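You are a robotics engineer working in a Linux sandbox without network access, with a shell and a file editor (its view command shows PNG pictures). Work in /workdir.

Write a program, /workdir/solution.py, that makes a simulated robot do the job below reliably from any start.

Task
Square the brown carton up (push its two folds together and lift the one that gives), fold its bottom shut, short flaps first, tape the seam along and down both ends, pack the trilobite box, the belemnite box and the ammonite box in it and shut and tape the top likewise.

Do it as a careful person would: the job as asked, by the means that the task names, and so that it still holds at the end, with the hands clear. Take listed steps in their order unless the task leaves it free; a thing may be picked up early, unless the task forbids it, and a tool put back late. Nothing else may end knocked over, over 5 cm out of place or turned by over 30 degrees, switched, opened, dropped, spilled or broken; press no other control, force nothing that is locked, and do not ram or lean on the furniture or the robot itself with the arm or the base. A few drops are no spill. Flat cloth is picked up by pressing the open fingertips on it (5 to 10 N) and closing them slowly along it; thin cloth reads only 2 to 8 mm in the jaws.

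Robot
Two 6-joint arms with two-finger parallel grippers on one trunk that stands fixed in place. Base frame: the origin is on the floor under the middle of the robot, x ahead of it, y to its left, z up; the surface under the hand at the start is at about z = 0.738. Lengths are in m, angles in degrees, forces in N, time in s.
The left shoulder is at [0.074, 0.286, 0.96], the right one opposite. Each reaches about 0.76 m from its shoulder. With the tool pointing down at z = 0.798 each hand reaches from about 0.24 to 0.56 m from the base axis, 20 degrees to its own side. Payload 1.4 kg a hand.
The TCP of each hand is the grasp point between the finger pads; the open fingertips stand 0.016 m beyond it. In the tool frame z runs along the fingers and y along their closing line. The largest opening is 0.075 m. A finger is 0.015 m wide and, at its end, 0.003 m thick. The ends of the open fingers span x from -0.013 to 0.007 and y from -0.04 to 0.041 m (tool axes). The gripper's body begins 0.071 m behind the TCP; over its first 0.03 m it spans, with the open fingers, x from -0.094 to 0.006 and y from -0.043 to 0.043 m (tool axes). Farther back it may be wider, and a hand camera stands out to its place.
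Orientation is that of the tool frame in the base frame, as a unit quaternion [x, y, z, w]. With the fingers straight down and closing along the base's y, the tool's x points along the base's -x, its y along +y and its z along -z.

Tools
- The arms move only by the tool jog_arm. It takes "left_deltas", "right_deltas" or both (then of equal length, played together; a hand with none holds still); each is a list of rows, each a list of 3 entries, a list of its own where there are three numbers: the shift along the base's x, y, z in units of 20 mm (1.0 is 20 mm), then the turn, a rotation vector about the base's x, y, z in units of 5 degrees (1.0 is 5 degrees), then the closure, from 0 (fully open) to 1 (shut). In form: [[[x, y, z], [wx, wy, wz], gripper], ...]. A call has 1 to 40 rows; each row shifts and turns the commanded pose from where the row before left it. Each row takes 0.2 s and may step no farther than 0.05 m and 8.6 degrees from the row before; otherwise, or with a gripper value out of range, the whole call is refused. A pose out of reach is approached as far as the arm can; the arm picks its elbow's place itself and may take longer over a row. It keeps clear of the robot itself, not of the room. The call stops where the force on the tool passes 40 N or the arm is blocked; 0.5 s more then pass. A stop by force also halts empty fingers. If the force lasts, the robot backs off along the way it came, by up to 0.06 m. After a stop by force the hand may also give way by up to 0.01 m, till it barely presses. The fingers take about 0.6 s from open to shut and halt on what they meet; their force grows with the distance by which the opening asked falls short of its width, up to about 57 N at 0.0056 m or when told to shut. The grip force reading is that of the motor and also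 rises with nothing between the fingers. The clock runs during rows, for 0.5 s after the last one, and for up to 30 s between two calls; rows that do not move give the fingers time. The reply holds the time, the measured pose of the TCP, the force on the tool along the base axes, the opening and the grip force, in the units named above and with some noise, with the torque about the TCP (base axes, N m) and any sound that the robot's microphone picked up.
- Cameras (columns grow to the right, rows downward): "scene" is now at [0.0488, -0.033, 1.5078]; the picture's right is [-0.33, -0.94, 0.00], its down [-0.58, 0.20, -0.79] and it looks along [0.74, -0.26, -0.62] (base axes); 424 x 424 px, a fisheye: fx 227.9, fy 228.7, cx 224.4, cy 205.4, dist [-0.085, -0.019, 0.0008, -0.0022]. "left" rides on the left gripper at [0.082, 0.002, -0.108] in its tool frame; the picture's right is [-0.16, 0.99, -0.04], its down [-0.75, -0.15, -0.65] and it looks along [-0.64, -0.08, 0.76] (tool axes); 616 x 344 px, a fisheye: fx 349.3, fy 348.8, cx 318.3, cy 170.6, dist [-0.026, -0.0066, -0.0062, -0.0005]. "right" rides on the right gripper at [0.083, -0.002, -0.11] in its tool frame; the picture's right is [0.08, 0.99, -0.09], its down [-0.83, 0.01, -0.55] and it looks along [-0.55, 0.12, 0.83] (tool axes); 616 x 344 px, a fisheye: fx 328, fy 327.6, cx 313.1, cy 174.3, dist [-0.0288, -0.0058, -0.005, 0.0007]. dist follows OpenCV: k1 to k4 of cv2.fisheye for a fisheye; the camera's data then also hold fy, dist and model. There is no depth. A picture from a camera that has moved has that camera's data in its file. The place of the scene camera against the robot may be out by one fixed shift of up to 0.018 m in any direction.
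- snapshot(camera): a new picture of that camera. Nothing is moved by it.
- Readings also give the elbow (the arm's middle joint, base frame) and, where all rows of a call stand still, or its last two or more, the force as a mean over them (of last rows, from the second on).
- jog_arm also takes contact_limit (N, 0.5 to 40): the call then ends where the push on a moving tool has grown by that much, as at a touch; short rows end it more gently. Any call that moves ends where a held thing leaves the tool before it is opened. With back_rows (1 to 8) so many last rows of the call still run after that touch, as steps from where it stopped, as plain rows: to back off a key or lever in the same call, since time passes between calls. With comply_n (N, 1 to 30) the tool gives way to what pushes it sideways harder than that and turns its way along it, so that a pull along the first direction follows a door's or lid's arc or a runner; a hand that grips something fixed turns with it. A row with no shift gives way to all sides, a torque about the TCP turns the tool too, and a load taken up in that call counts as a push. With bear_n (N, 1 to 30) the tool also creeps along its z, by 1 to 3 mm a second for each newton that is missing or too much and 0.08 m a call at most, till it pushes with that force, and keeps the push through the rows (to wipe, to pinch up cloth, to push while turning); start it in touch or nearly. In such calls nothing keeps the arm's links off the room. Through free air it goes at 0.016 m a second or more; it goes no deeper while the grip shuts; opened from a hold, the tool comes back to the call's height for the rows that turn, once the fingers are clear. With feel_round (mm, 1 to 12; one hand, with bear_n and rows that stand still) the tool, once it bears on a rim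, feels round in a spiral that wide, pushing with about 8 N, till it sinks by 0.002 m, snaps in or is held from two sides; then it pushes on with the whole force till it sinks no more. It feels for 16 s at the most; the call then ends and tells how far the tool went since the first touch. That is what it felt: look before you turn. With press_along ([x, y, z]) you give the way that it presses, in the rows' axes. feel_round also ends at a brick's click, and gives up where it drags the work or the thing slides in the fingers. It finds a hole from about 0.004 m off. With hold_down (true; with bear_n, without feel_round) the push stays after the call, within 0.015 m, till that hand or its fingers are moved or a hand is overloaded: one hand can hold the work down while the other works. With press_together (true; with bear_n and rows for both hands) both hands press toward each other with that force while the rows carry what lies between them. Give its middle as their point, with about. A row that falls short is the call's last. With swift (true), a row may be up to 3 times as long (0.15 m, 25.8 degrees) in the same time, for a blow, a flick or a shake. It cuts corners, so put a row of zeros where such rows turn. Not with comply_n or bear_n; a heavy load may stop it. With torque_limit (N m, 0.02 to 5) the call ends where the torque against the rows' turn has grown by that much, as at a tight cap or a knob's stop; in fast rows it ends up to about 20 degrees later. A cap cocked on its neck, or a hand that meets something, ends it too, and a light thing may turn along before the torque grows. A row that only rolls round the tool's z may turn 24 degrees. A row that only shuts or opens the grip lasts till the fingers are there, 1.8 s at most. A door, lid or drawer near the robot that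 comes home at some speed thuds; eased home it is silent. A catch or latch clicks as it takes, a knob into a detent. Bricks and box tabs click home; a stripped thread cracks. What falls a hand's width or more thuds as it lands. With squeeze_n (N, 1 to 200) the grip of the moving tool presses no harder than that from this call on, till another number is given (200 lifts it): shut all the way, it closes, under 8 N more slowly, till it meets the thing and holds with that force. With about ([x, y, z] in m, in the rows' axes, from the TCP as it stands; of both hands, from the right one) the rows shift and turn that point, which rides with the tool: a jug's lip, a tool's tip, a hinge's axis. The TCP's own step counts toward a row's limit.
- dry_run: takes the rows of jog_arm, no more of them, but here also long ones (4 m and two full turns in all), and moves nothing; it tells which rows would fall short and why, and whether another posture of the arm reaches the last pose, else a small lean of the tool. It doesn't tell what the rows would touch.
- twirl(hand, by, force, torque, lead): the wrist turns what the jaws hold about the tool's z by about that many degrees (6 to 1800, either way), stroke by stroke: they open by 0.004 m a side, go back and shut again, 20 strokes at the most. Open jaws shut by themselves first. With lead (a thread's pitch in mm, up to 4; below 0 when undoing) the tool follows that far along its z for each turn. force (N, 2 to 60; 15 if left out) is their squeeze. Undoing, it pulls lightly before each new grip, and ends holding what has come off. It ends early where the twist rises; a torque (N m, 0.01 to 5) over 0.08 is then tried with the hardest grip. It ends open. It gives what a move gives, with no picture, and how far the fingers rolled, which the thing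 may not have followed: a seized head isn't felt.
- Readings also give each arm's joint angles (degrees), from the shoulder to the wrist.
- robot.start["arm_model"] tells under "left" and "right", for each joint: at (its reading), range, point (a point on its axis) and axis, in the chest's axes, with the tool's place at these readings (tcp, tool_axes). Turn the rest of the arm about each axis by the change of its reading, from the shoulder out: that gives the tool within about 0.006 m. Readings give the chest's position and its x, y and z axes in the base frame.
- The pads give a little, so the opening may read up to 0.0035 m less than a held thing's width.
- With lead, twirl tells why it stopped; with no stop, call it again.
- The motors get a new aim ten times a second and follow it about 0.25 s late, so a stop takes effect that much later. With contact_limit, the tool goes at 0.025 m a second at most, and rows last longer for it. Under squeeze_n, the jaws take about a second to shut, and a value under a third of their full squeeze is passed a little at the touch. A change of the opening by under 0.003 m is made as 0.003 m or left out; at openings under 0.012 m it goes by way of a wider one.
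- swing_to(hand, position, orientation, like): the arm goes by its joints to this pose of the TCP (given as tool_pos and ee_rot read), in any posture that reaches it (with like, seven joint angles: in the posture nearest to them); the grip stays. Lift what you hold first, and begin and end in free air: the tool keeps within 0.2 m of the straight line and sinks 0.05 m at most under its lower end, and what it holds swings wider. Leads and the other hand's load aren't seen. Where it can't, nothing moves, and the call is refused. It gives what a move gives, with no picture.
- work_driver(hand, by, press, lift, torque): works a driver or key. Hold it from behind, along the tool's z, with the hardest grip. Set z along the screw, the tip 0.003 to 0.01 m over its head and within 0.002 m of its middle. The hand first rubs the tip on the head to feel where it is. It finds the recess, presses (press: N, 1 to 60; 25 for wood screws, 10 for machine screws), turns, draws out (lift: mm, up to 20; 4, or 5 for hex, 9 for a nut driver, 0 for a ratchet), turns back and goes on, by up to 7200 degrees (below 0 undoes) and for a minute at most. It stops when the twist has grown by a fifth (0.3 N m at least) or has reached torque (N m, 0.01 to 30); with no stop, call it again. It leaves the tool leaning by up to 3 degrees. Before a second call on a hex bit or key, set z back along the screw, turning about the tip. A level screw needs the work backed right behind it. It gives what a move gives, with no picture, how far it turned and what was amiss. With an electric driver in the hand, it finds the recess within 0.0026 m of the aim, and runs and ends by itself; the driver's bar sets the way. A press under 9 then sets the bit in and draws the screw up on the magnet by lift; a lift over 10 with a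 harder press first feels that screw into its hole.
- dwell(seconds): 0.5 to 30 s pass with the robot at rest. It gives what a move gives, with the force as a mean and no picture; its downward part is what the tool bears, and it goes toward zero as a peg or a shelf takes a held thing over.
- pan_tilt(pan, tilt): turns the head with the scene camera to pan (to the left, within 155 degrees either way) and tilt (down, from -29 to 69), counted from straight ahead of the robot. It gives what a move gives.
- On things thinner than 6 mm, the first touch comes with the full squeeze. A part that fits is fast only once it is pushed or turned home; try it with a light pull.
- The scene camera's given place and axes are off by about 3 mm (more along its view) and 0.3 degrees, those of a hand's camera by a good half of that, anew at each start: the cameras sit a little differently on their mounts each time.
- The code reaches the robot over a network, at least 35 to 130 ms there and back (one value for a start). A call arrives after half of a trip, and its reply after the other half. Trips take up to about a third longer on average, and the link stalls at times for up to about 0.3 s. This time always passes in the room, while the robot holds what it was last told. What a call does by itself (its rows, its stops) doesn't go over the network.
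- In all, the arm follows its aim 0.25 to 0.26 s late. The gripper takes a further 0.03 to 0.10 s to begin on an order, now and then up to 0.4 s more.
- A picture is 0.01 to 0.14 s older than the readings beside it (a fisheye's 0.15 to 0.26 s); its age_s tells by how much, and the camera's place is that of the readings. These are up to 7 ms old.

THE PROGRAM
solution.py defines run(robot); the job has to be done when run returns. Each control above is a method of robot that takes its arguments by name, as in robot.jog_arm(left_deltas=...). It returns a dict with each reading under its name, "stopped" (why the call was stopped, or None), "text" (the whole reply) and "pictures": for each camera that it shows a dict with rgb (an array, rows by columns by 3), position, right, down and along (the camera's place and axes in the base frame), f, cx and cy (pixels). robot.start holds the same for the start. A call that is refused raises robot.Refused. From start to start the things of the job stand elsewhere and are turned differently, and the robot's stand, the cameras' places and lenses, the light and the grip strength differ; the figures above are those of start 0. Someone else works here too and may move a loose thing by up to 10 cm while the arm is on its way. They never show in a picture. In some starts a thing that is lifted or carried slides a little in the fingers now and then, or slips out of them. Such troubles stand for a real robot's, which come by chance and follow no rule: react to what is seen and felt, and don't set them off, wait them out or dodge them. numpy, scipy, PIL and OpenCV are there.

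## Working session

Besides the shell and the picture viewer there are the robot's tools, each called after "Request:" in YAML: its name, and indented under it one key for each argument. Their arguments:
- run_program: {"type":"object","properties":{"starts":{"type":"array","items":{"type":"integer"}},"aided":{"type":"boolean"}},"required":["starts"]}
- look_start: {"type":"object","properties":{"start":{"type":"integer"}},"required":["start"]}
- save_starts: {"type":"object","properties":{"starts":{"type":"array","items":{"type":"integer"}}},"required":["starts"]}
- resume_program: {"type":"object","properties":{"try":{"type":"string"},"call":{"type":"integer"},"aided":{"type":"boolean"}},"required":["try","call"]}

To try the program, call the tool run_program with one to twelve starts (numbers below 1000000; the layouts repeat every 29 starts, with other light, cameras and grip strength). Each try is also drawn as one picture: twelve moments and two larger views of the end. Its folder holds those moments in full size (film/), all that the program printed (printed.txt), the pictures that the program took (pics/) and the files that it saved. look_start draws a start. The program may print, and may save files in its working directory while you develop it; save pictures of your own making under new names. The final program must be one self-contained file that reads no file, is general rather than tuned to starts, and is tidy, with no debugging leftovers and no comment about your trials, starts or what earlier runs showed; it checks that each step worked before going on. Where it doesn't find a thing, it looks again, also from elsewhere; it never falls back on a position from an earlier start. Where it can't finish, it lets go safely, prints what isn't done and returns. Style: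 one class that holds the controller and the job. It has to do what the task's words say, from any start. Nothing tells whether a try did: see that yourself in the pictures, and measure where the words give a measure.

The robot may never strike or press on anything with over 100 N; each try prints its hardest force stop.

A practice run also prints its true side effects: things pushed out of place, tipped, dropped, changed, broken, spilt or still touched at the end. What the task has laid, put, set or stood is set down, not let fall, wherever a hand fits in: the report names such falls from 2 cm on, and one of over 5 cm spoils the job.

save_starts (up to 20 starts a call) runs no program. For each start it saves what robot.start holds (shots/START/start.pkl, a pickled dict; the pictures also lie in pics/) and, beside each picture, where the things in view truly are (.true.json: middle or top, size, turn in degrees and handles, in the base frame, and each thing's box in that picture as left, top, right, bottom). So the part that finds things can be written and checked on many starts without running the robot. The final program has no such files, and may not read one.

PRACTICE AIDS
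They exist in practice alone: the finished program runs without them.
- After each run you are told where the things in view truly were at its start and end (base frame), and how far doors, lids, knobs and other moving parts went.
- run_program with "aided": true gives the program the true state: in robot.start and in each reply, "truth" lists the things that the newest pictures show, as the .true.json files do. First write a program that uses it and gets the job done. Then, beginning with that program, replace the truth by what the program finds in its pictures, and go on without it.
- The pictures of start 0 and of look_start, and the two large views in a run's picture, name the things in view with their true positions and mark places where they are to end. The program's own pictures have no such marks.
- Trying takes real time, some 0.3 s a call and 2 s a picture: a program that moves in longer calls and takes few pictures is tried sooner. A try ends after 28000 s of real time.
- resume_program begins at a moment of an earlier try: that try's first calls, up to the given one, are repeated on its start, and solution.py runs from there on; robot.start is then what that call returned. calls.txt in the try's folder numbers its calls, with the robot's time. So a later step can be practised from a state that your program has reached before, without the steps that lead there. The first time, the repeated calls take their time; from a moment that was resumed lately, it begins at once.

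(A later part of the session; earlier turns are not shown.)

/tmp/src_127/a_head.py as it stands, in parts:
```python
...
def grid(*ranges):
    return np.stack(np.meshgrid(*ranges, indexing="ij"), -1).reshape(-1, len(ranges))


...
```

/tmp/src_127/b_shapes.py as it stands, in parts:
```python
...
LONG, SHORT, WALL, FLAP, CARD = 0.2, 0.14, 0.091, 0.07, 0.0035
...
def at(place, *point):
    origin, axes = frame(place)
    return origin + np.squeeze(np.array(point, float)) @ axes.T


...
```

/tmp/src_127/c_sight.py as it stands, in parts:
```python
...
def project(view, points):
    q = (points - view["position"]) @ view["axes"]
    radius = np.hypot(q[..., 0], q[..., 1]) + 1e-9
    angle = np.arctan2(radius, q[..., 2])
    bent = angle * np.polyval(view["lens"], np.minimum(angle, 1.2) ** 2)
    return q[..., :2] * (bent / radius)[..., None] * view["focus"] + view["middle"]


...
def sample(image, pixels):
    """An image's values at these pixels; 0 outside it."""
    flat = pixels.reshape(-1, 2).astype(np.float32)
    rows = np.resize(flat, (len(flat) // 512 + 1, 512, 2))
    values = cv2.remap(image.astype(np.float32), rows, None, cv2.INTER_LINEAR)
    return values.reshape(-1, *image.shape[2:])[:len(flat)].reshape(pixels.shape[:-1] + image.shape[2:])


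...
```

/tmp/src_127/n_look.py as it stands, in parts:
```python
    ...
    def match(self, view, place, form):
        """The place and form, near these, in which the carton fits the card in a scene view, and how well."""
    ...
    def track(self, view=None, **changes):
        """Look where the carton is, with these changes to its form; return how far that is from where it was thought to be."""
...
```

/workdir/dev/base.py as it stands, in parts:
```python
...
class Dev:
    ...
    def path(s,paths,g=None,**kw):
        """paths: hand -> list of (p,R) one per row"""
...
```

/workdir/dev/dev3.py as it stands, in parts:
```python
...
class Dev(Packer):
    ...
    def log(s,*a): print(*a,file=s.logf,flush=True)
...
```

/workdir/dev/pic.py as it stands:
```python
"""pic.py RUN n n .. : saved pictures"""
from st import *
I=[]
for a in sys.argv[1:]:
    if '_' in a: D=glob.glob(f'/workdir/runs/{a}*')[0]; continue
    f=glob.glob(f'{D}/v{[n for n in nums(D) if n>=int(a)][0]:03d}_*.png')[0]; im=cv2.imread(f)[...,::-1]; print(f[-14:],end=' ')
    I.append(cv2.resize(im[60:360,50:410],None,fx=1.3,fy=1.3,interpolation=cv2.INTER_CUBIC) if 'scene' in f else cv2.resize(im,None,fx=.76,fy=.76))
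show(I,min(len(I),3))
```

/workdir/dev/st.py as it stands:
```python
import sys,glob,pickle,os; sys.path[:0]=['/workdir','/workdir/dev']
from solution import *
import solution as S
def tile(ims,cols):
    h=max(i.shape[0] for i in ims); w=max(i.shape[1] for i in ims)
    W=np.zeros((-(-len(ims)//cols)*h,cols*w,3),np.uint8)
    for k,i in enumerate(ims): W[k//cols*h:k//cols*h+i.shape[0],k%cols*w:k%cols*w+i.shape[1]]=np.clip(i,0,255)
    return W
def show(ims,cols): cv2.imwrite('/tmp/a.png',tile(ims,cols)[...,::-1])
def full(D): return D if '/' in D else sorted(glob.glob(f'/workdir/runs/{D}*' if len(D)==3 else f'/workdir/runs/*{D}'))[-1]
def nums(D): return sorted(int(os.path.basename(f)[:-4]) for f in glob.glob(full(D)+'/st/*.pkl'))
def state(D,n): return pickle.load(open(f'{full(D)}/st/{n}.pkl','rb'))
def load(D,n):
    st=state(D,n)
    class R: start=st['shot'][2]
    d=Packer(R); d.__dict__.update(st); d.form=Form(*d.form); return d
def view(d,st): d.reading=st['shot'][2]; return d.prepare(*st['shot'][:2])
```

View /tmp/a.png

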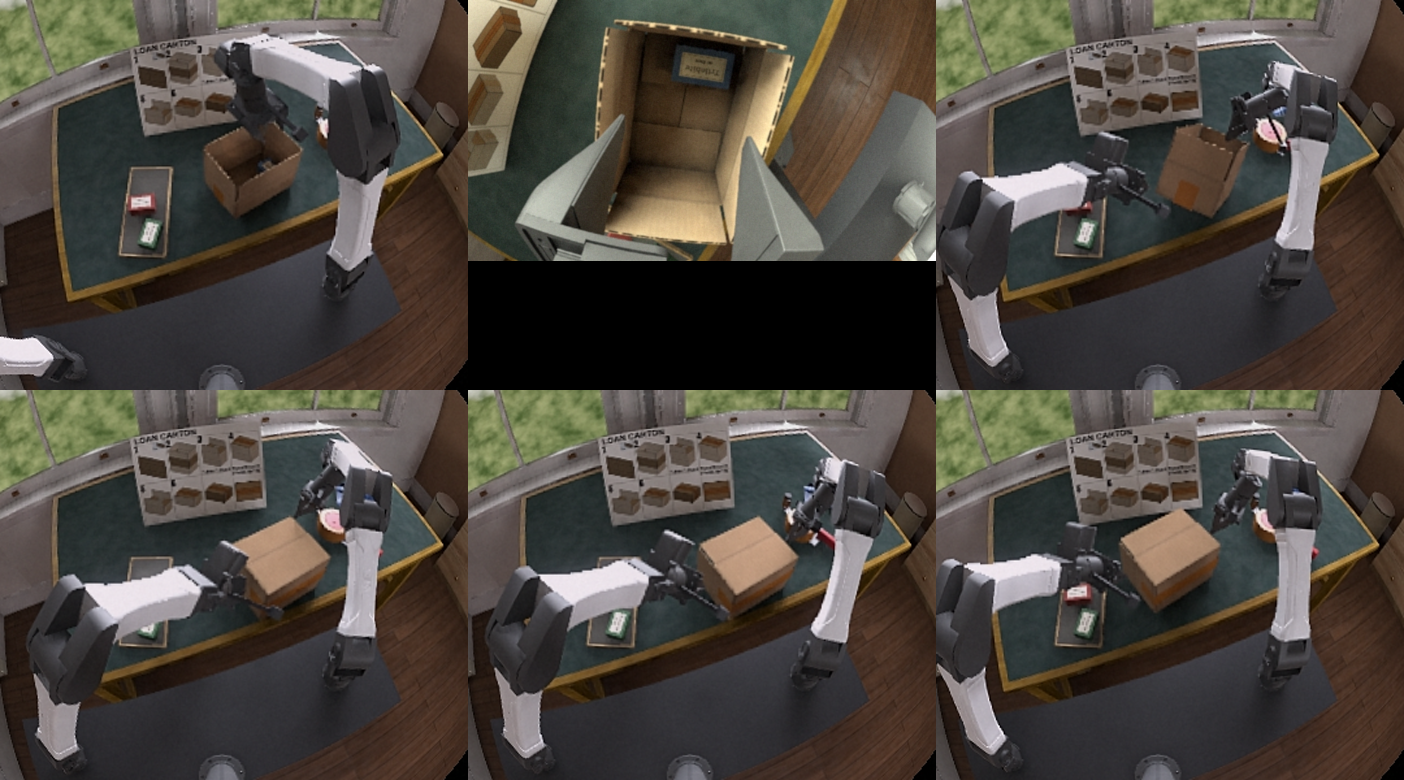

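```bash
cd /workdir; dev/lr 127_start500039 235 320;  dev/py dev/pic.py 127_start500039 244 290 298 305 
```

```text
236 t457 travel<flank l [416,-71,893] e[0,3,-4] | r [449,-333,891] e[-4,-1,-7] 
 seen [461,-199] 9 moved 2 q0.93 
238 t460 hug<lay_down l [417,-101,861] e[-3,0,1] F[2,-11,-1] | r [445,-300,852] e[-6,5,-7] F[-3,7,2] 
239 t463 hug<lay_down l [400,-105,908] e[15,0,2] F[-1,-8,2] | r [412,-305,905] e[-5,5,-1] F[-2,8,1] 
241 t468 hug<lay_down l [486,-64,841] e[1,2,-5] | r [524,-321,846] e[-1,-1,-1] 
242 t472 travel<rest l [281,455,992] e[0,0,2] | r [280,-456,989] e[-2,-1,-1] 
 seen [480,-189] 3 moved 22 q0.91 
! is_open True 
== 8 standing it upright call 244
== 9 packing the trilobite box call 245
! plan_box (-0.598 right [610,-57,794,70,0,-53,0] [430,0,786,0,0,-53,0]) 0.7s
! choose_spot [430,-250,750,10] 
246 t478 travel<flank l [470,-60,856] e[-4,-2,-1] | r [485,-317,856] e[-1,2,-2] 
 seen [480,-189] 3 moved 0 q0.92 
248 t481 hug l [477,-85,828] e[2,0,9] F[0,-8,-1] | r [480,-295,813] e[-5,-3,-7] F[0,6,2] 
249 t485 hug l [408,-122,852] e[0,-1,-1] | r [455,-382,844] e[2,-3,-8] 
 seen [434,-246] 11 moved 6 q0.89 
! plan_box (0.592 right [610,-57,794,70,0,-41,0] [450,-60,786,20,0,-41,0]) 0.9s
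251 t490 travel<rest l [281,455,992] e[0,0,2] 
252 t495 travel<take_box r [589,-95,836] e[-8,-1,-7] w75 
255 t498 take_box r [599,-64,802] e[-5,2,-4] w66 
258 t501 take_box r [603,-67,779] e[-1,-1,0] w66 
261 t504 jaws<pick_up r [604,-65,777] e[0,1,-2] w45 NEAR {'r:trilobite': -57}
262 t506 take_box r [604,-66,822] e[0,0,-6] w45 
263 t511 travel<put_down r [446,-63,806] e[-4,-3,-5] w45 
264 t513 put_down r [452,-60,772] e[2,0,2] w45 
265 t514 let_go<put_down r [452,-59,772] e[2,1,1] w45 
266 t514 jaws<let_go r [447,-62,766] e[-3,-2,-4] w66 
267 t516 put_down r [456,-56,866] e[6,4,5] w66 
! plan_box (0.65 right [450,-60,786,20,0,-5,0] None) 
268 t517 travel<rest l [279,454,992] e[-2,-1,2] 
269 t520 travel<take_box r [429,-67,833] e[1,1,-2] w75 
272 t522 take_box r [440,-66,793] e[-5,-3,-5] w66 
275 t525 take_box r [443,-65,769] e[-1,-2,-2] w66 
278 t528 jaws<pick_up r [444,-65,770] e[0,-1,0] w45 NEAR {'r:trilobite': -44}
279 t529 take_box r [445,-65,815] e[0,-1,-5] w45 
280 t533 travel<stow r [414,-284,966] e[-3,-1,-4] w45 
 seen [434,-246] 12 moved 1 q0.92 
282 t534 stow r [414,-285,956] e[-3,-1,-4] w45 
285 t538 stow r [414,-313,830] e[-1,-2,5] w45 
288 t540 lower<stow r [431,-308,818] e[15,4,15] F[0,-3,-7] w45 
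289 t543 stow r [420,-283,957] e[2,0,-3] w45 
290 t544 travel<stow r [415,-284,965] e[-2,-1,-5] w45 
 seen [530,-210] 37 moved 109 q0.94 
292 t547 travel<stow r [528,-251,970] e[-2,0,0] w45 
 seen [530,-210] 37 moved 0 q0.95 
294 t548 stow r [523,-245,953] e[-3,0,-8] w45 
296 t551 stow r [534,-287,837] e[-2,-16,12] w45 
297 t553 stow r [528,-246,961] e[3,-2,1] w45 
298 t554 travel<stow r [529,-253,970] e[-1,-2,0] w45 
 seen [586,-161] 46 moved 76 q0.94 
300 t556 travel<stow r [590,-202,971] e[-2,-1,1] w45 
 seen [586,-160] 46 moved 1 q0.92 
302 t558 stow r [595,-201,962] e[2,0,2] w45 
303 t560 stow r [608,-241,844] e[1,-17,19] w45 
304 t562 stow r [594,-199,954] e[1,1,-6] w45 
305 t563 travel<stow r [591,-201,962] e[-2,0,-8] w45 
 seen [620,-108] 54 moved 63 q0.67 
TROUBLE the trilobite box doesn't go into the carton
307 t565 withdraw<work l [278,454,992] e[-3,-1,2] 
308 t566 jaws<withdraw l [278,454,992] e[-3,0,2] w30 
309 t567 withdraw<work l [277,454,1048] e[4,5,-1] w30 
310 t569 travel<rest l [278,455,988] e[-3,0,-2] w30 
311 t570 withdraw<work r [592,-200,962] e[0,0,-8] w45 
312 t575 travel<put_down r [440,-64,824] e[-4,-1,14] w45 NEAR {'r:carton': -16}
313 t576 put_down<withdraw r [439,-69,834] e[-1,-5,48] w45 
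314 t577 let_go<put_down r [444,-68,818] e[0,-5,48] w45 
315 t578 jaws<let_go r [449,-67,812] e[4,-3,41] w66 
316 t580 put_down<withdraw r [441,-58,855] e[-4,6,-5] w66 
317 t583 travel<rest r [280,-454,990] e[-1,1,0] w66 NEAR {'r:carton': -3}
 seen [622,-93] 56 moved 16 q0.79 
== 9 packing the trilobite box call 318
319 t588 travel<flank l [674,-12,854] e[-5,-3,-4] | r [562,-173,856] e[-2,2,-2] 
 seen [624,-93] 59 moved 6 q0.79 
v244_scene.png v291_scene.png v299_scene.png v306_scene.png 
```

View /tmp/a.png

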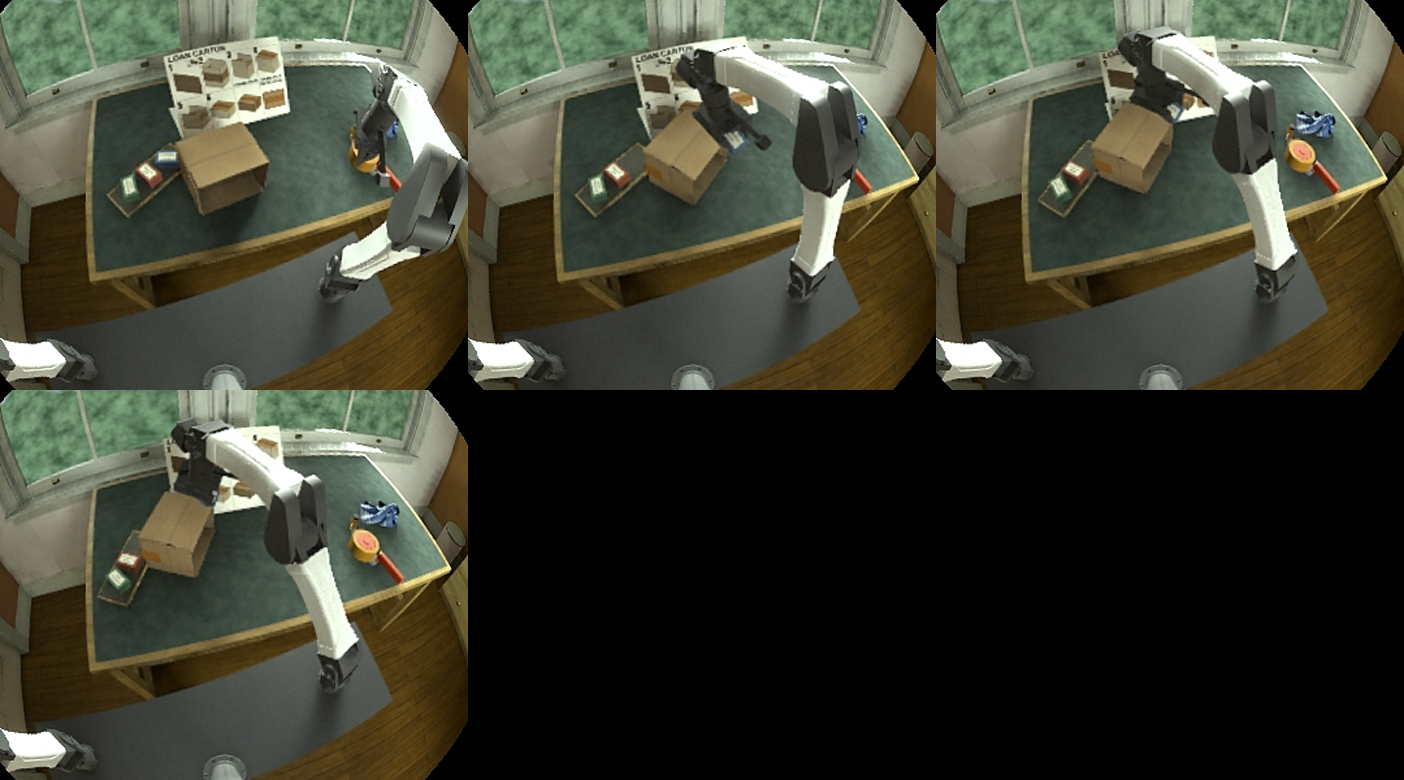

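```bash
cd /workdir; cat dev/st.py; cat dev/py; cat dev/body_full.py; cat dev/mk2.sh; grep -c '^! is_open' runs/*/log.txt | grep -v ':0' | wc -l; grep -n "def carton_shape" -A32 src/b_shapes.py; grep -n "UPRIGHT\|UPENDED\|^WALL\|^FLAP\|^LONG\|^SHORT" src/a_head.py; grep -n "def classify" -A22 src/c_sight.py
```

```text
import sys,glob,pickle,os; sys.path[:0]=['/workdir','/workdir/dev']
from solution import *
import solution as S
def tile(ims,cols):
    h=max(i.shape[0] for i in ims); w=max(i.shape[1] for i in ims)
    W=np.zeros((-(-len(ims)//cols)*h,cols*w,3),np.uint8)
    for k,i in enumerate(ims): W[k//cols*h:k//cols*h+i.shape[0],k%cols*w:k%cols*w+i.shape[1]]=np.clip(i,0,255)
    return W
def show(ims,cols): cv2.imwrite('/tmp/a.png',tile(ims,cols)[...,::-1])
def full(D): return D if '/' in D else sorted(glob.glob(f'/workdir/runs/{D}*' if len(D)==3 else f'/workdir/runs/*{D}'))[-1]
def nums(D): return sorted(int(os.path.basename(f)[:-4]) for f in glob.glob(full(D)+'/st/*.pkl'))
def state(D,n): return pickle.load(open(f'{full(D)}/st/{n}.pkl','rb'))
def load(D,n):
    st=state(D,n)
    class R: start=st['shot'][2]
    d=Packer(R); d.__dict__.update(st); d.form=Form(*d.form); return d
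def view(d,st): d.reading=st['shot'][2]; return d.prepare(*st['shot'][:2])
#!/bin/bash
cd /workdir; PYTHONPATH=$PYTHONPATH:/workdir/dev OMP_NUM_THREADS=1 OPENBLAS_NUM_THREADS=1 python3 "$@"
def run(robot):
    Dev(robot).go()
#!/bin/bash
cd /workdir; cat > /tmp/body_new.py; mv /tmp/body_new.py dev/body_last.py; cat src/*.py dev/dev3.py dev/body_last.py > solution.py; python3 -c "import solution"
96
113:def carton_shape(form):
114-    if form.posture == "standing":
115-        return standing_carton(form.rim, form.flaps, form.skew)
116-    return FLAT if form.posture == "flat" else lying_carton(90 + form.skew, form.rim)
117-
118-
119-def flat_outline():
120-    """Points on the outline of the flat carton's upper face, from its middle, and the outward normal at each."""
121-    middle, end = LONG / 2 - SHORT, -LONG / 2 - SHORT
122-    edges = [([-0.036, LONG / 2], [0.036, LONG / 2], Y), ([-0.039, end], [0.039, end], -Y)]
123-    for k in (-1, 1):
124-        edges += [([0.055 * k, LONG / 2 - CARD], [0.105 * k, LONG / 2 - CARD], Y),
125-                  ([0.055 * k, end + CARD], [0.108 * k, end + CARD], -Y),
126-                  ([(TUBE - CARD) * k, LONG / 2 - 0.012], [(TUBE - CARD) * k, middle + 0.012], k * X),
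127-                  ([0.055 * k, middle + CARD], [0.105 * k, middle + CARD], -Y),
128-                  ([0.055 * k, middle - CARD], [0.105 * k, middle - CARD], Y),
129-                  ([TUBE * k, middle - 0.012], [TUBE * k, end + 0.012], k * X)]
130-    runs = [np.linspace(a, b, int(np.hypot(*np.subtract(a, b)) / 0.012) + 1) for a, b, _ in edges]
131-    points = np.vstack(runs)
132-    return (np.c_[points, np.interp(points[:, 1], [middle, LONG / 2], [2 * CARD + 0.005, 2 * CARD])] + SHORT / 2 * Y,
133-            np.vstack([[edge[2]] * len(run) for edge, run in zip(edges, runs)]))
134-
135-
136-def ring(centre, radius, count=10):
137-    return centre + radius * rot("z", np.arange(count) * 360 / count)[:, :, 0]
138-
139-
140-def border(half_x, half_y, z=0.0, count=5):
141-    steps = np.linspace(-0.85, 0.85, count)
142-    return np.vstack([grid(steps * half_x, [-half_y, half_y], [z]), grid([-half_x, half_x], steps * half_y, [z])])
143-
144-
145-def apart(change):
56:def classify(view, table, brown, felt):
57-    """Add to a view how much each pixel looks like felt, card, red plastic or glare, from 0 to 1."""
58-    rgb = view["rgb"] + 8
59-    spots = project(view, grid(np.arange(0.25, 0.62, 0.01), np.arange(-0.7, 0.3, 0.01), [table]))
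60-    colours = sample(np.log(cv2.blur(rgb, (3, 3))), np.vstack([view["middle"], spots[sample(view["clear"], spots) > 0.99]]))
61-    if felt is None:
62-        redness = colours @ [1.2, -1, 0]
63-        felt = np.median(colours[redness <= np.percentile(redness, 25)], 0)
64-    for _ in range(3):
65-        off = colours - felt
66-        felt = np.median([felt, *colours[(np.ptp(off, axis=1) < 0.12) & (np.abs(off.mean(1)) < 0.4)]], 0)
67-    tint = np.log(cv2.GaussianBlur(rgb, (0, 0), 0.6)) - felt
68-    warmth = rgb[..., 0] - 1.2 * np.exp(felt[0] - felt[2]) * rgb[..., 2]
69-    view["green"], view["tint"], off = felt, tint, tint
70-    for _ in range(4):
71-        view["felt"] = ramp(np.linalg.norm(np.diff(off), axis=-1), 0.2, 0.1) * ramp(np.abs(off.mean(-1)), 0.7, 0.45)
72-        weight = (view["felt"] * view["clear"])[..., None] * np.ones(3, np.float32)
73-        off = tint - cv2.blur(tint * weight, (31, 31)) / (cv2.blur(weight, (31, 31)) + 0.1)
74-    view["card"] = spread(ramp(tint[..., 0] - tint[..., 2], 0.6 * brown, 0.75 * brown),
75-                          3) * ramp(warmth / np.maximum(spread(warmth, 3), 5), 0.15, 0.85)
76-    view["red"] = ramp(np.log(rgb[..., 0] * rgb[..., 1:].min(-1) / rgb[..., 1] ** 2), 0.08, 0.24)
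77-    view["glare"] = ramp(rgb.min(-1), 195, 225)
78-
```

```bash
cd /workdir; grep -n "UPRIGHT\|WALL\b" src/a_head.py src/b_shapes.py | head; sed -n 75,112p src/b_shapes.py; cat dev/dev3.py; grep -h -B4 '^! is_open' runs/127_start50003[67]/log.txt | cut -c1-100; ls runs/127_start500039/st | sort -n | tr '\n' ' '
```

```text
src/b_shapes.py:2:LONG, SHORT, WALL, FLAP, CARD = 0.2, 0.14, 0.091, 0.07, 0.0035
src/b_shapes.py:3:TUBE = WALL / 2 + FLAP + 0.001
src/b_shapes.py:4:UPENDED, UPRIGHT = WALL + FLAP + 0.001, WALL + CARD
src/b_shapes.py:101:    return tops + walls + [(CARD * Z, np.eye(3), np.array([SHORT / 2, LONG / 2, CARD]))] * (height == UPRIGHT)
def lying_carton(angle, height):
    """Its four sides, with the open end toward the robot; the rim would stand at this height."""
    corners = folds(angle) + (height - UPENDED) / 2 * X
    return [slab(corners[i - 1], corners[i], X, (height + FLAP) / 2, CARD) for i in range(4)]


def wall(face, skew):
    """The middle of a wall's foot and its outward normal, where the short walls are so far from square."""
    normal, turn = FACES[face], rot("z", skew)
    return (turn @ normal * SHORT / 2, normal) if normal[0] else (normal * LONG / 2, turn @ normal)


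def flap_point(height, skew, face, angle, radius, out):
    """A point of an upper flap, bent in so far, of the standing carton with its rim at this height."""
    (foot, normal), c, s = wall(face, skew), np.cos(np.radians(angle)), np.sin(np.radians(angle))
    return foot + (height - CARD * abs(FACES[face][1])) * Z + radius * (c * Z - s * normal) + out * (c * normal + s * Z)


def standing_carton(height, flaps, skew):
    """Its four flaps, then its four walls, then its floor if it is upright."""
    tops, walls = [], []
    for face, angle in zip(FACES, flaps):
        across, half = np.cross(Z, wall(face, skew)[1]), (LONG if FACES[face][0] else SHORT) / 2
        tops.append(slab(*(flap_point(height, skew, face, angle, r, CARD / 2) for r in (0, FLAP)), across, half - 0.004))
        hinge = flap_point(height, skew, face, 0, 0, CARD / 2)
        walls.append(slab(hinge * [1, 1, 0], hinge, across, half))
    return tops + walls + [(CARD * Z, np.eye(3), np.array([SHORT / 2, LONG / 2, CARD]))] * (height == UPRIGHT)


# Flat, lying or standing; the height of the upper rim when it stands; the angles of the upper flaps; how far from square.
Form = namedtuple("Form", "posture rim flaps skew")


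def shears(form):
    """Whether the opened carton has no folded flaps yet that keep it square."""
    return form.posture != "flat" and form.rim == UPENDED and min(form.flaps[:2]) < 45




import pickle, glob, time, sys
A=np.array
def r3(v,n=3): return str(np.round(np.asarray(v,float),n).tolist()).replace('.0,',',').replace('.0]',']').replace(', ',',').replace('-0,','0,').replace('-0]','0]')
def mm(p): p=A(p,float); return r3(np.r_[p[:3]*1e3,p[3:]],0).replace(',nan','')
class Dev(Packer):
    SKIP=('robot','reading','logf','recf','steps')
    def __init__(s,robot,run=None,n=None):
        s.n=0; s.truth={}; s.extra=''
        super().__init__(robot)
        if run: s.__dict__.update(pickle.load(open(glob.glob(f'/workdir/runs/{run}*/st/{n}.pkl')[0],'rb')))
        s.form=Form(*s.form); s.obstacles['stand']=BODY; s.logf=open('log.txt','w'); import os; os.makedirs('st',exist_ok=True)
        for t in robot.start.get('truth') or []: s.truth[t['name']]=dict(t,n=s.n)
    def log(s,*a): print(*a,file=s.logf,flush=True)
    def peek(s,camera='scene'): s.call('snapshot',camera=camera)
    def note(s,*a): s.log('  note',*[('%.3g'%v if isinstance(v,float) else r3(v) if isinstance(v,np.ndarray) else v) for v in a])
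    def track(s,*a,**k):
        old=s.carton; r=super().track(*a,**k); t=s.true_carton() if s.truth else None
        s.log('  seen',mm(s.carton[:2]),'%.0f'%s.carton[3],'moved %.0f'%(r*1e3),'sk%.0f'%s.form.skew*int(abs(s.form.skew)>4.5),'q%.2f'%s.q,'' if t is None else 'err'+mm((s.carton-t[:4])[:2])+'%.0f'%wrap(s.carton[3]-t[3],180)); return r
    def match(s,*a):
        r=super().match(*a); s.q=r[2]; return r
    def go(s,first=0,last=99):
        def logged(i,name,f):
            s.log('==',i,name,'call',s.n); s.began=s.n; s.step=i
            try: f()
            except (Trouble,s.robot.Refused) as e: s.log('TROUBLE',e); raise
            s.peek()
            if i==S[-1][0]: s.log('== DONE')
        S=list(enumerate(Packer.steps(s)))[first:last+1]; s.steps=lambda:[(name,partial(logged,i,name,f)) for i,(name,f) in S]
        try: s.work()
        except Exception as e:
            import traceback; s.log('TROUBLE crash',traceback.format_exc()[-500:].replace('\n',' '))
    def force(s,h,point=None):
        q=s.joints(h); point=s.aim[h][3] if point is None else point; t0=s.torques(h,q,TCP,point)[1]
        J=np.transpose([s.torques(h,q,e,point)[1]-t0 for e in np.eye(3)])*COMPLIANCE[:,None]
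        return np.linalg.lstsq(J,q-s.goal[h]-COMPLIANCE*t0,rcond=None)[0]
    def where(s):
        f=sys._getframe(2); o=[]
        while f:
            if f.f_code.co_name not in('sweep','move','nudge','<lambda>','<listcomp>','call','play','look','run','<module>','wrapped') and 'self' in f.f_locals and f.f_locals['self'] is s: o.append(f.f_code.co_name)
            f=f.f_back
        return '<'.join(o[:2])
    def call(s,name,**a):
        r=super().call(name,**a); s.n+=1
        for t in r.get('truth') or []: s.truth[t['name']]=dict(t,n=s.n)
        if name=='snapshot':
            st={k:v for k,v in s.__dict__.items() if k not in s.SKIP}; st['form']=tuple(s.form)
            if name=='snapshot':
                c=a['camera']; d=r['pictures'][c]; st['shot']=(c,d,{k:v for k,v in s.reading.items() if k not in('pictures','text','truth')},s.where())
                cv2.imwrite(f'v{s.n:03d}_{c}.png',d['rgb'][...,::-1]); s.log('  #',s.n,c,s.change())
            pickle.dump(st,open(f'st/{s.n}.pkl','wb'))
        if name=='swing_to': s.log('  SWING',s.n,a['hand'],r.get('stopped'))
        if name=='jog_arm':
            ex=' '.join(k[:24]+':'+str(v)[:60] for k,v in r.items() if not k.startswith(('left_','right_','chest','head','left joints','right joints')) and k not in('t','text','truth','pictures','stopped') and v and 'so far' not in k and 'stopped' not in k)
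            s.extra=ex
            if r['stopped']: s.log('  STOP',r['stopped'][10:130],r.get('heard') or '')
        return r
    def play(s,paths,**o):
        aims={h:p[-1] for h,p in paths.items()}; warn={}
        for h,p in paths.items():
            P,R=A([a[0] for a in p]),A([a[1] for a in p]); m=s.margin(h,P,R).min()
            if m<0: warn[h[0]+':MARGIN']=round(m)
            for k,g in s.gaps(h,P,R,max(s.width(h)*bool(s.load[h][0]),(1-s.closure[h])*.075),len(paths)==1 and s.aim[MATE[h]],('table','carton','gun')).items():
                if g.min()<0 and (k!='carton' or 'travel' in s.where()): warn[h[0]+':'+k]=round(g.min()*1e3)
        ok=super().play(paths,**o)
        if warn: s.extra+=' NEAR '+str(warn)
        s.log(s.n,f"t{s.reading['t']:.0f}",s.where(),' | '.join(f"{h[0]} {mm(s.pose(h,a[3])[0])} e{mm(s.pose(h,a[3])[0]-a[0]-a[1]@a[3])}{' F'+r3(s.force(h),0) if np.any(a[2]) else ''} w{s.width(h)*1e3:.0f} q{r3(s.joints(h),0)}" for h,a in aims.items()),s.extra+s.change())
        return ok
    def true_carton(s):
        T=s.truth; n=max(t.get('n',0) for t in T.values()); c=T['brown carton']; F={k[13:]:A(t['centre']) for k,t in T.items() if t.get('n',0)==n and k.startswith('brown') and 'centre' in t}
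        P=[(F[a]+F[b])/2 for a,b in(('','back wall'),('left wall','right wall'),*[(f'{i} {e} flap',f'{j} {e} flap') for e in('top','bottom') for i,j in(('left','right'),('front','back'))]) if a in F and b in F]
        return np.r_[P[0] if P else [np.nan]*3,[wrap(c['yaw']+90),c['tilt']] if '' in F else [np.nan]*2]
    def change(s):
        T=s.truth
        if 'brown carton' not in T: return ''
        now={'C':mm(s.true_carton()),**{''.join(w[0] for w in k.split()[2:]):'%.0f'%(t['now']+1e-3) for k,t in T.items() if 'now' in t and 'back wall' not in k and 'right wall' not in k}}
        now.update({k.split()[-1][:3] if 'box' not in k else k[:3]:mm(np.r_[t['centre'],t.get('yaw',0),t.get('tilt',0)]) for k,t in T.items() if 'brown' not in k and 'centre' in t})
        now={k:v.replace('-0','0') for k,v in now.items()}; old=getattr(s,'shown',now); s.shown=now
        return ''.join(f' {k}={v}' for k,v in now.items() if old.get(k,v)!=v)
def traced(*names):
    def short(v):
        if isinstance(v,tuple) and len(v)==4 and isinstance(v[2],list): v=(v[0],v[1],v[2][0],v[3])
        if isinstance(v,dict): return '{'+' '.join(f'{k[:4]}:{short(x)}' for k,x in v.items())+'}' if 'rgb' not in v else 'view'
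        if isinstance(v,np.ndarray): return mm(v) if v.ndim==1 and len(v)>2 else 'z'+r3(v[:,2],2)+'x'+r3(v[:,0],2) if v.shape==(3,3) else r3(v) if v.size<3 else '..'
        if isinstance(v,(tuple,list)): return '('+' '.join(map(short,v[:6]))+')'
        return '%.3g'%v if isinstance(v,(float,np.floating)) else str(v)[:12]
    for name in names:
        def make(name):
            def wrapped(s,*a,**k):
                t=time.process_time(); r=getattr(Packer,name)(s,*a,**k); t=time.process_time()-t
                s.log('!',name,short(r),'%.1fs'%t if t>.5 else ''); return r
            return wrapped
        setattr(Dev,name,make(name))
traced('lay_strip','plan_box','plan_stand','plan_long','plan_short','is_open','prise','choose_spot','flat_place','plan_carry','plan_drag','plan_laying')
def true_gun(t,table):
    c,h=A(t['centre']),A(t['handles'][0]); best=None
    for f in ([1] if t.get('tilt',0)<45 else [-1] if t['tilt']>135 else [2,3,4]):
        turn,height=RESTS[f]; v=turn@HANDLE; yaw=np.degrees(np.arctan2(*(h-c)[1::-1])-np.arctan2(v[1],v[0])) if f>1 else t['yaw']
        e=abs(c[2]-table-height)+abs((h-c)[2]-v[2])
        if best is None or e<best[0]: best=e,np.r_[c[:2],table,yaw],f
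    return best[1],best[2],best[0]
def _find_gun(s):
    Packer.find_gun(s); t=s.truth.get('red tape gun')
    if t:
        p,f,e=true_gun(t,s.table); d=np.r_[(s.gun-p)[:3],wrap(s.gun[3]-p[3])]; bad=f!=s.face or apart(d)>.03
        s.log('  note found',mm(s.gun),s.face,'err',mm(d),'WRONG true %d'%f if bad else '','ODD %.3f'%e if e>.015 else '')
        if bad and getattr(s,'cheat',False): s.set_gun(p,f)
Dev.find_gun=_find_gun
85 t183 stand_up<work l [518,-164,1023] e[2,2,7] w30 q[38,49,41,32,55,-24] 
86 t188 travel<rest l [281,456,990] e[0,1,0] w30 q[-37,-7,106,64,89,-1] 
  # 87 scene 
  seen [453,-198] 12 moved 8 sk-7 q0.97 
! is_open True 
--
239 t486 hug<lay_down l [476,-46,843] e[0,2,-5] w0 q[27,40,98,-3,58,43] | r [558,-290,852] e[3,3,4] 
240 t490 travel<rest l [283,456,993] e[2,2,3] w0 q[-37,-7,105,64,89,0] | r [281,-453,993] e[0,2,3] w
  # 241 scene 
  seen [581,-154] 11 moved 73  q0.97 
! is_open True 
--
86 t173 stand_up<work r [495,-202,1000] e[1,3,0] w30 q[27,26,71,74,112,-106] 
87 t179 travel<rest r [281,-453,991] e[0,2,1] w30 q[-33,-8,106,66,93,-2] 
  # 88 scene 
  seen [406,-195] 38 moved 7  q0.94 
! is_open True 
--
245 t484 hug<lay_down l [431,-58,834] e[-1,2,-8] w0 q[31,38,102,-3,59,44] | r [503,-310,842] e[0,-3,
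246 t488 travel<rest l [281,456,988] e[0,1,-2] w0 q[-34,-6,105,66,90,2] | r [279,-457,993] e[-2,-2,3
  # 247 scene 
  seen [444,-183] 12 moved 19  q0.94 
! is_open False 
--
260 t517 stand_up<work r [461,-157,930] e[0,0,-2] w30 q[35,34,73,73,113,-82] 
261 t523 travel<rest r [280,-456,992] e[-1,-1,2] w30 q[-34,-8,105,66,93,-2] 
  # 262 scene 
  seen [408,-201] 24 moved 2  q0.93 
! is_open True 
3.pkl 6.pkl 9.pkl 12.pkl 15.pkl 19.pkl 22.pkl 25.pkl 28.pkl 30.pkl 33.pkl 47.pkl 48.pkl 50.pkl 53.pkl 55.pkl 76.pkl 77.pkl 80.pkl 88.pkl 89.pkl 92.pkl 95.pkl 97.pkl 99.pkl 102.pkl 105.pkl 107.pkl 109.pkl 121.pkl 123.pkl 132.pkl 137.pkl 140.pkl 147.pkl 151.pkl 153.pkl 156.pkl 164.pkl 173.pkl 176.pkl 178.pkl 181.pkl 183.pkl 186.pkl 188.pkl 191.pkl 194.pkl 199.pkl 206.pkl 211.pkl 213.pkl 216.pkl 223.pkl 232.pkl 235.pkl 237.pkl 240.pkl 243.pkl 244.pkl 245.pkl 247.pkl 250.pkl 254.pkl 271.pkl 281.pkl 291.pkl 293.pkl 299.pkl 301.pkl 306.pkl 318.pkl 320.pkl 323.pkl 325.pkl 328.pkl 330.pkl 333.pkl 337.pkl 341.pkl 351.pkl 361.pkl 364.pkl 367.pkl 370.pkl 372.pkl 376.pkl 386.pkl 391.pkl 393.pkl 399.pkl 401.pkl 407.pkl 419.pkl 
```

```bash
cd /workdir; cat > dev/openset.py <<'E'
from st import *
import re
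from multiprocessing import Pool
def events():
    for f in sorted(glob.glob('/workdir/runs/*/log.txt')):
        n=None;step=None
        for l in open(f):
            m=re.match(r'\s+# (\d+) scene',l)
            if m: n=int(m[1])
            if l.startswith('=='): step=l.split()[1]
            if l.startswith('! is_open') and os.path.exists(f'{f[:-8]}/st/{n}.pkl'): yield f[:-8],n,step,'True' in l
def one(e):
    D,n,step,res=e
    try:
        st=state(D,n); d=load(D,n); v=view(d,st)
        d.track(v,posture='standing',flaps=(0,0,0,0))
    except Exception as ex: return None
    top=sample(v['tint'],project(v,at(d.carton,grid(np.linspace(-.07,.07,29),np.linspace(-.1,.1,41),[d.form.rim+FLAP])))).reshape(29,41,3)
    near=sample(v['tint'],project(v,at(d.carton,grid([-.07],np.linspace(-.1,.1,41),np.linspace(0,d.form.rim+FLAP,25))))).reshape(41,25,3).transpose(1,0,2)
    return dict(D=D,n=n,step=step,res=res,top=top,near=near,light=d.light,carton=d.carton,form=d.form)
if __name__=='__main__':
    R=[r for r in Pool(8).map(one,list(events())) if r]
    pickle.dump(R,open('/tmp/open.pkl','wb')); print(len(R))
E
nproc; time dev/py dev/openset.py
cat > /tmp/v.py <<'E'
from st import *
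R=pickle.load(open('/tmp/open.pkl','rb'))
for r in R: r['v']=np.median(r['top'][4:9:2,6:35])-r['light']
R.sort(key=lambda r:r['v'])
print(np.round([r['v'] for r in R],2).tolist())
I=[]
for r in R:
    im=np.vstack([r['near'],r['top']])[::-1,::-1]
    im=cv2.resize(np.clip(np.exp(im-r['light'])*130,0,255).astype(np.uint8),None,fx=1.6,fy=1.6)
    cv2.putText(im,'%.2f'%r['v'],(0,84),0,.4,(255,255,255)); I.append(np.pad(im,((1,1),(1,1),(0,0))))
show(I,21)
E
dev/py /tmp/v.py
```

```text
2
265
[-1.7599999904632568, -1.7200000286102295, -1.6100000143051147, -1.6100000143051147, -1.5700000524520874, -1.5399999618530273, -1.5199999809265137, -1.5, -1.5, -1.4900000095367432, -1.4800000190734863, -1.4700000286102295, -1.4600000381469727, -1.4500000476837158, -1.4199999570846558, -1.4199999570846558, -1.409999966621399, -1.409999966621399, -1.3899999856948853, -1.3899999856948853, -1.3700000047683716, -1.350000023841858, -1.350000023841858, -1.350000023841858, -1.340000033378601, -1.3300000429153442, -1.3300000429153442, -1.3300000429153442, -1.3200000524520874, -1.2999999523162842, -1.2999999523162842, -1.2999999523162842, -1.2999999523162842, -1.2999999523162842, -1.2899999618530273, -1.2899999618530273, -1.2899999618530273, -1.2799999713897705, -1.2799999713897705, -1.2799999713897705, -1.2699999809265137, -1.2699999809265137, -1.2599999904632568, -1.25, -1.25, -1.25, -1.2400000095367432, -1.2400000095367432, -1.2300000190734863, -1.2300000190734863, -1.2200000286102295, -1.2200000286102295, -1.2200000286102295, -1.2200000286102295, -1.2200000286102295, -1.2100000381469727, -1.2100000381469727, -1.2000000476837158, -1.2000000476837158, -1.190000057220459, -1.190000057220459, -1.190000057220459, -1.1799999475479126, -1.1799999475479126, -1.1799999475479126, -1.1699999570846558, -1.1699999570846558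, -1.159999966621399, -1.159999966621399, -1.149999976158142, -1.149999976158142, -1.149999976158142, -1.149999976158142, -1.149999976158142, -1.1399999856948853, -1.1399999856948853, -1.1299999952316284, -1.1299999952316284, -1.1299999952316284, -1.1299999952316284, -1.1200000047683716, -1.1200000047683716, -1.1200000047683716, -1.1200000047683716, -1.1200000047683716, -1.1100000143051147, -1.1100000143051147, -1.1100000143051147, -1.100000023841858, -1.100000023841858, -1.100000023841858, -1.100000023841858, -1.100000023841858, -1.100000023841858, -1.100000023841858, -1.090000033378601, -1.090000033378601, -1.090000033378601, -1.0800000429153442, -1.0800000429153442, -1.0700000524520874, -1.0700000524520874, -1.059999942779541, -1.059999942779541, -1.059999942779541, -1.059999942779541, -1.059999942779541, -1.0399999618530273, -1.0399999618530273, -1.0399999618530273, -1.0399999618530273, -1.0299999713897705, -1.0299999713897705, -1.0299999713897705, -1.0299999713897705, -1.0199999809265137, -1.0199999809265137, -1.0199999809265137, -1.0199999809265137, -1.0099999904632568, -1.0099999904632568, -1.0, -1.0, -1.0, -1.0, -0.9900000095367432, -0.9800000190734863, -0.9800000190734863, -0.9800000190734863, -0.9700000286102295, -0.9599999785423279, -0.9599999785423279, -0.9599999785423279, -0.949999988079071, -0.949999988079071, -0.9399999976158142, -0.9399999976158142, -0.9399999976158142, -0.9399999976158142, -0.9300000071525574, -0.9300000071525574, -0.9300000071525574, -0.9200000166893005, -0.8999999761581421, -0.8899999856948853, -0.8899999856948853, -0.8899999856948853, -0.8899999856948853, -0.8799999952316284, -0.8799999952316284, -0.8700000047683716, -0.8600000143051147, -0.8399999737739563, -0.8399999737739563, -0.8399999737739563, -0.8299999833106995, -0.8299999833106995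, -0.8199999928474426, -0.8100000023841858, -0.8100000023841858, -0.800000011920929, -0.800000011920929, -0.7699999809265137, -0.7599999904632568, -0.75, -0.7400000095367432, -0.7400000095367432, -0.7300000190734863, -0.7099999785423279, -0.699999988079071, -0.6700000166893005, -0.6700000166893005, -0.6700000166893005, -0.6299999952316284, -0.6100000143051147, -0.5199999809265137, -0.4300000071525574, -0.20000000298023224, -0.15000000596046448, -0.15000000596046448, -0.15000000596046448, -0.14000000059604645, -0.12999999523162842, -0.11999999731779099, -0.09000000357627869, -0.09000000357627869, -0.07999999821186066, -0.07999999821186066, -0.029999999329447746, -0.019999999552965164, -0.009999999776482582, -0.0, 0.0, 0.009999999776482582, 0.019999999552965164, 0.019999999552965164, 0.019999999552965164, 0.019999999552965164, 0.019999999552965164, 0.019999999552965164, 0.019999999552965164, 0.019999999552965164, 0.029999999329447746, 0.029999999329447746, 0.029999999329447746, 0.029999999329447746, 0.029999999329447746, 0.029999999329447746, 0.029999999329447746, 0.03999999910593033, 0.03999999910593033, 0.03999999910593033, 0.03999999910593033, 0.03999999910593033, 0.05000000074505806, 0.05000000074505806, 0.05000000074505806, 0.05000000074505806, 0.05000000074505806, 0.05999999865889549, 0.05999999865889549, 0.05999999865889549, 0.05999999865889549, 0.07999999821186066, 0.07999999821186066, 0.07999999821186066, 0.07999999821186066, 0.07999999821186066, 0.07999999821186066, 0.09000000357627869, 0.09000000357627869, 0.09000000357627869, 0.10000000149011612, 0.10000000149011612, 0.10000000149011612, 0.10000000149011612, 0.10999999940395355, 0.10999999940395355, 0.10999999940395355, 0.11999999731779099, 0.12999999523162842, 0.12999999523162842, 0.12999999523162842, 0.12999999523162842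, 0.12999999523162842, 0.15000000596046448, 0.1599999964237213, 0.20000000298023224, 0.20000000298023224, 0.20000000298023224, 0.20000000298023224, 0.20999999344348907, 0.23999999463558197, 0.25, 0.3100000023841858, 0.33000001311302185, 0.3700000047683716, 0.3700000047683716, 0.4000000059604645, 0.5199999809265137, 0.5899999737739563, 0.6899999976158142, 0.699999988079071, 0.7200000286102295, 0.7400000095367432]
real	0m44.081s
user	1m23.039s
sys	0m2.552s
```

View /tmp/a.png

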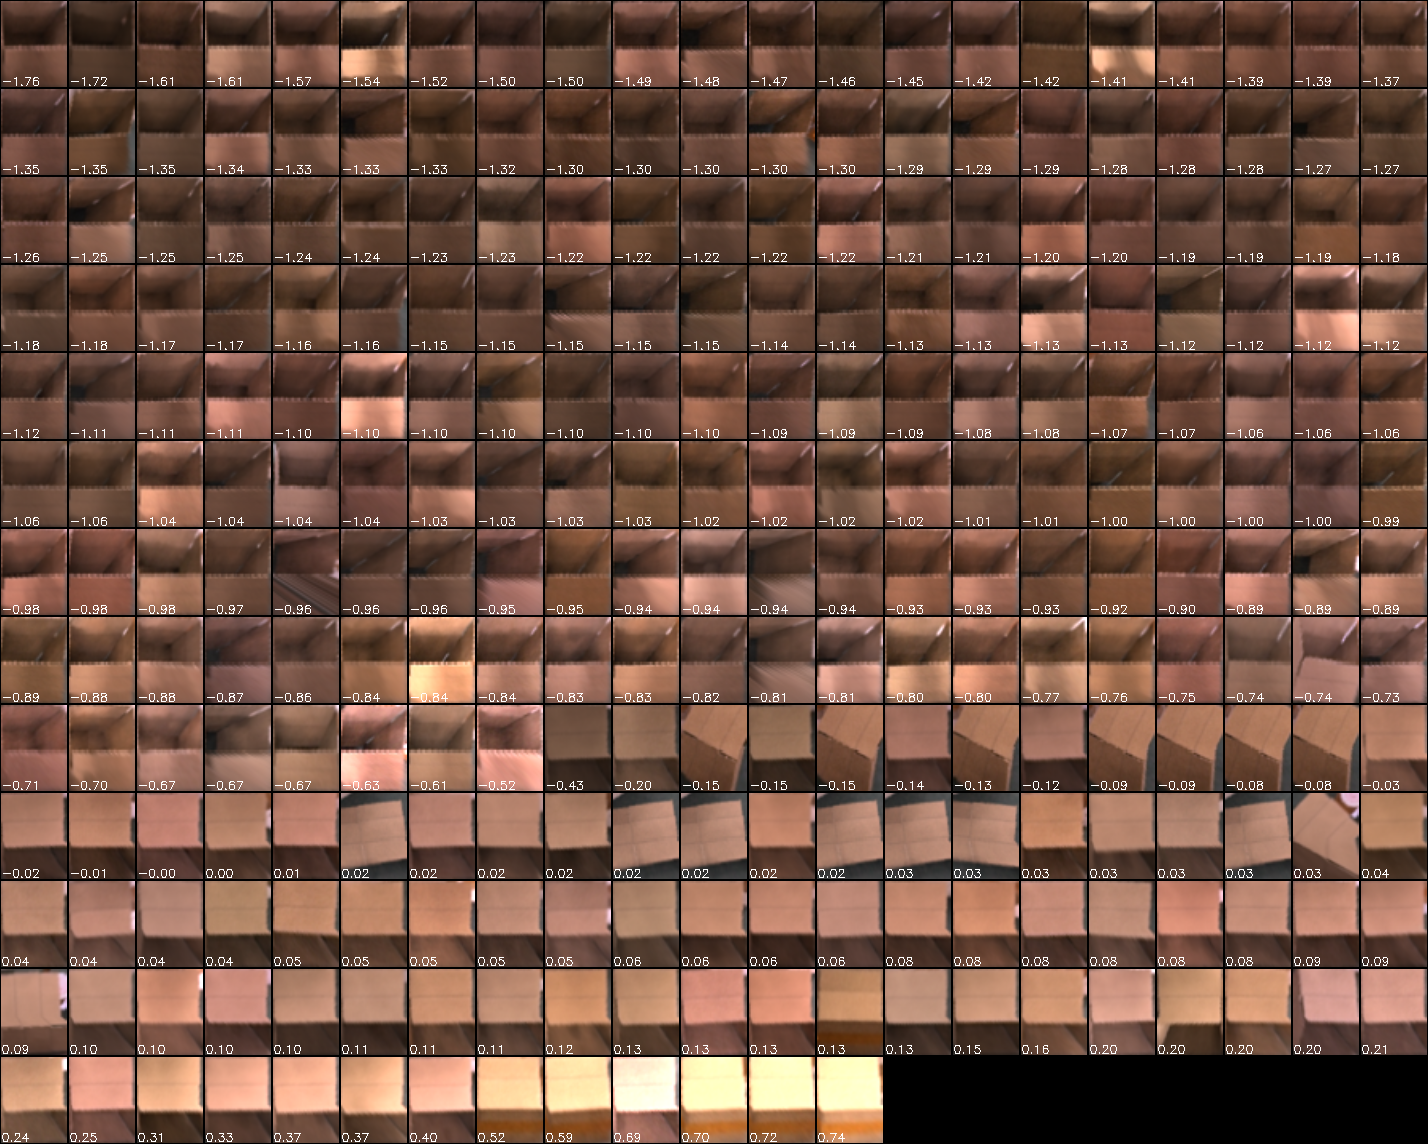

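```bash
cd /workdir; cat > /tmp/v.py <<'E'
from st import *
np.set_printoptions(linewidth=200,precision=2,suppress=True)
R=pickle.load(open('/tmp/open.pkl','rb'))
F=[]
for r in R:
    m=np.median(r['top'][4:9:2,6:35])
    F.append([m-r['light'],m-np.median(r['near'][6:19,6:35]),m-np.median(r['top'][20:25:2,6:35]),m-np.median(r['top'][20:25:2,20:35])])
F=np.array(F); o=F[:,0]<-.5
for name,v in dict(light=F[:,0],near=F[:,1],far=F[:,2],farleft=F[:,3],ln=F[:,:2].mean(1),lnf=F[:,:3].mean(1),nf=F[:,1:3].mean(1)).items():
    print(name,'open',np.sort(v[o])[-6:],'not',np.sort(v[~o])[:8])
for r,f in zip(R,F):
    if f[0]>-.5 and (f[1]<.4 or f[0]>.45): print(r['D'][14:],r['n'],r['step'],f)
E
dev/py /tmp/v.py
```

```text
light open [-0.67 -0.67 -0.67 -0.63 -0.61 -0.52] not [-0.43 -0.2  -0.15 -0.15 -0.15 -0.14 -0.13 -0.12]
near open [-0.33 -0.32 -0.31 -0.31 -0.28 -0.21] not [0.13 0.14 0.15 0.15 0.15 0.15 0.16 0.46]
far open [-0.26 -0.23 -0.23 -0.22 -0.21 -0.21] not [-0.05 -0.05 -0.04 -0.03 -0.02 -0.02 -0.02 -0.02]
farleft open [-0.33 -0.32 -0.25 -0.24 -0.2  -0.17] not [-0.02 -0.02 -0.01 -0.01 -0.01 -0.   -0.    0.  ]
ln open [-0.6  -0.6  -0.59 -0.59 -0.58 -0.54] not [0.08 0.08 0.09 0.09 0.09 0.09 0.09 0.14]
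lnf open [-0.53 -0.51 -0.51 -0.5  -0.47 -0.45] not [0.11 0.12 0.12 0.14 0.16 0.16 0.17 0.17]
nf open [-0.34 -0.33 -0.32 -0.31 -0.28 -0.22] not [0.22 0.25 0.25 0.27 0.27 0.28 0.28 0.28]
081_start2048 265 7 [0.59 1.11 0.02 0.02]
081_start2048 275 7 [0.72 1.07 0.01 0.03]
081_start2048 285 7 [0.7  0.81 0.01 0.02]
081_start2048 295 7 [0.74 0.66 0.04 0.05]
081_start2048 305 7 [0.52 1.05 0.08 0.09]
091_start2049 91 3 [0.02 0.15 0.4  0.83]
091_start2049 101 3 [0.02 0.14 0.43 0.86]
091_start2049 111 3 [0.03 0.15 0.42 0.35]
091_start2049 121 3 [0.03 0.16 0.49 0.88]
091_start2049 131 3 [0.02 0.15 0.48 0.87]
091_start2049 141 3 [0.02 0.13 0.48 0.86]
091_start2049 151 3 [0.03 0.15 0.48 0.83]
111_start2918 241 7 [0.69 0.92 0.08 0.1 ]
```

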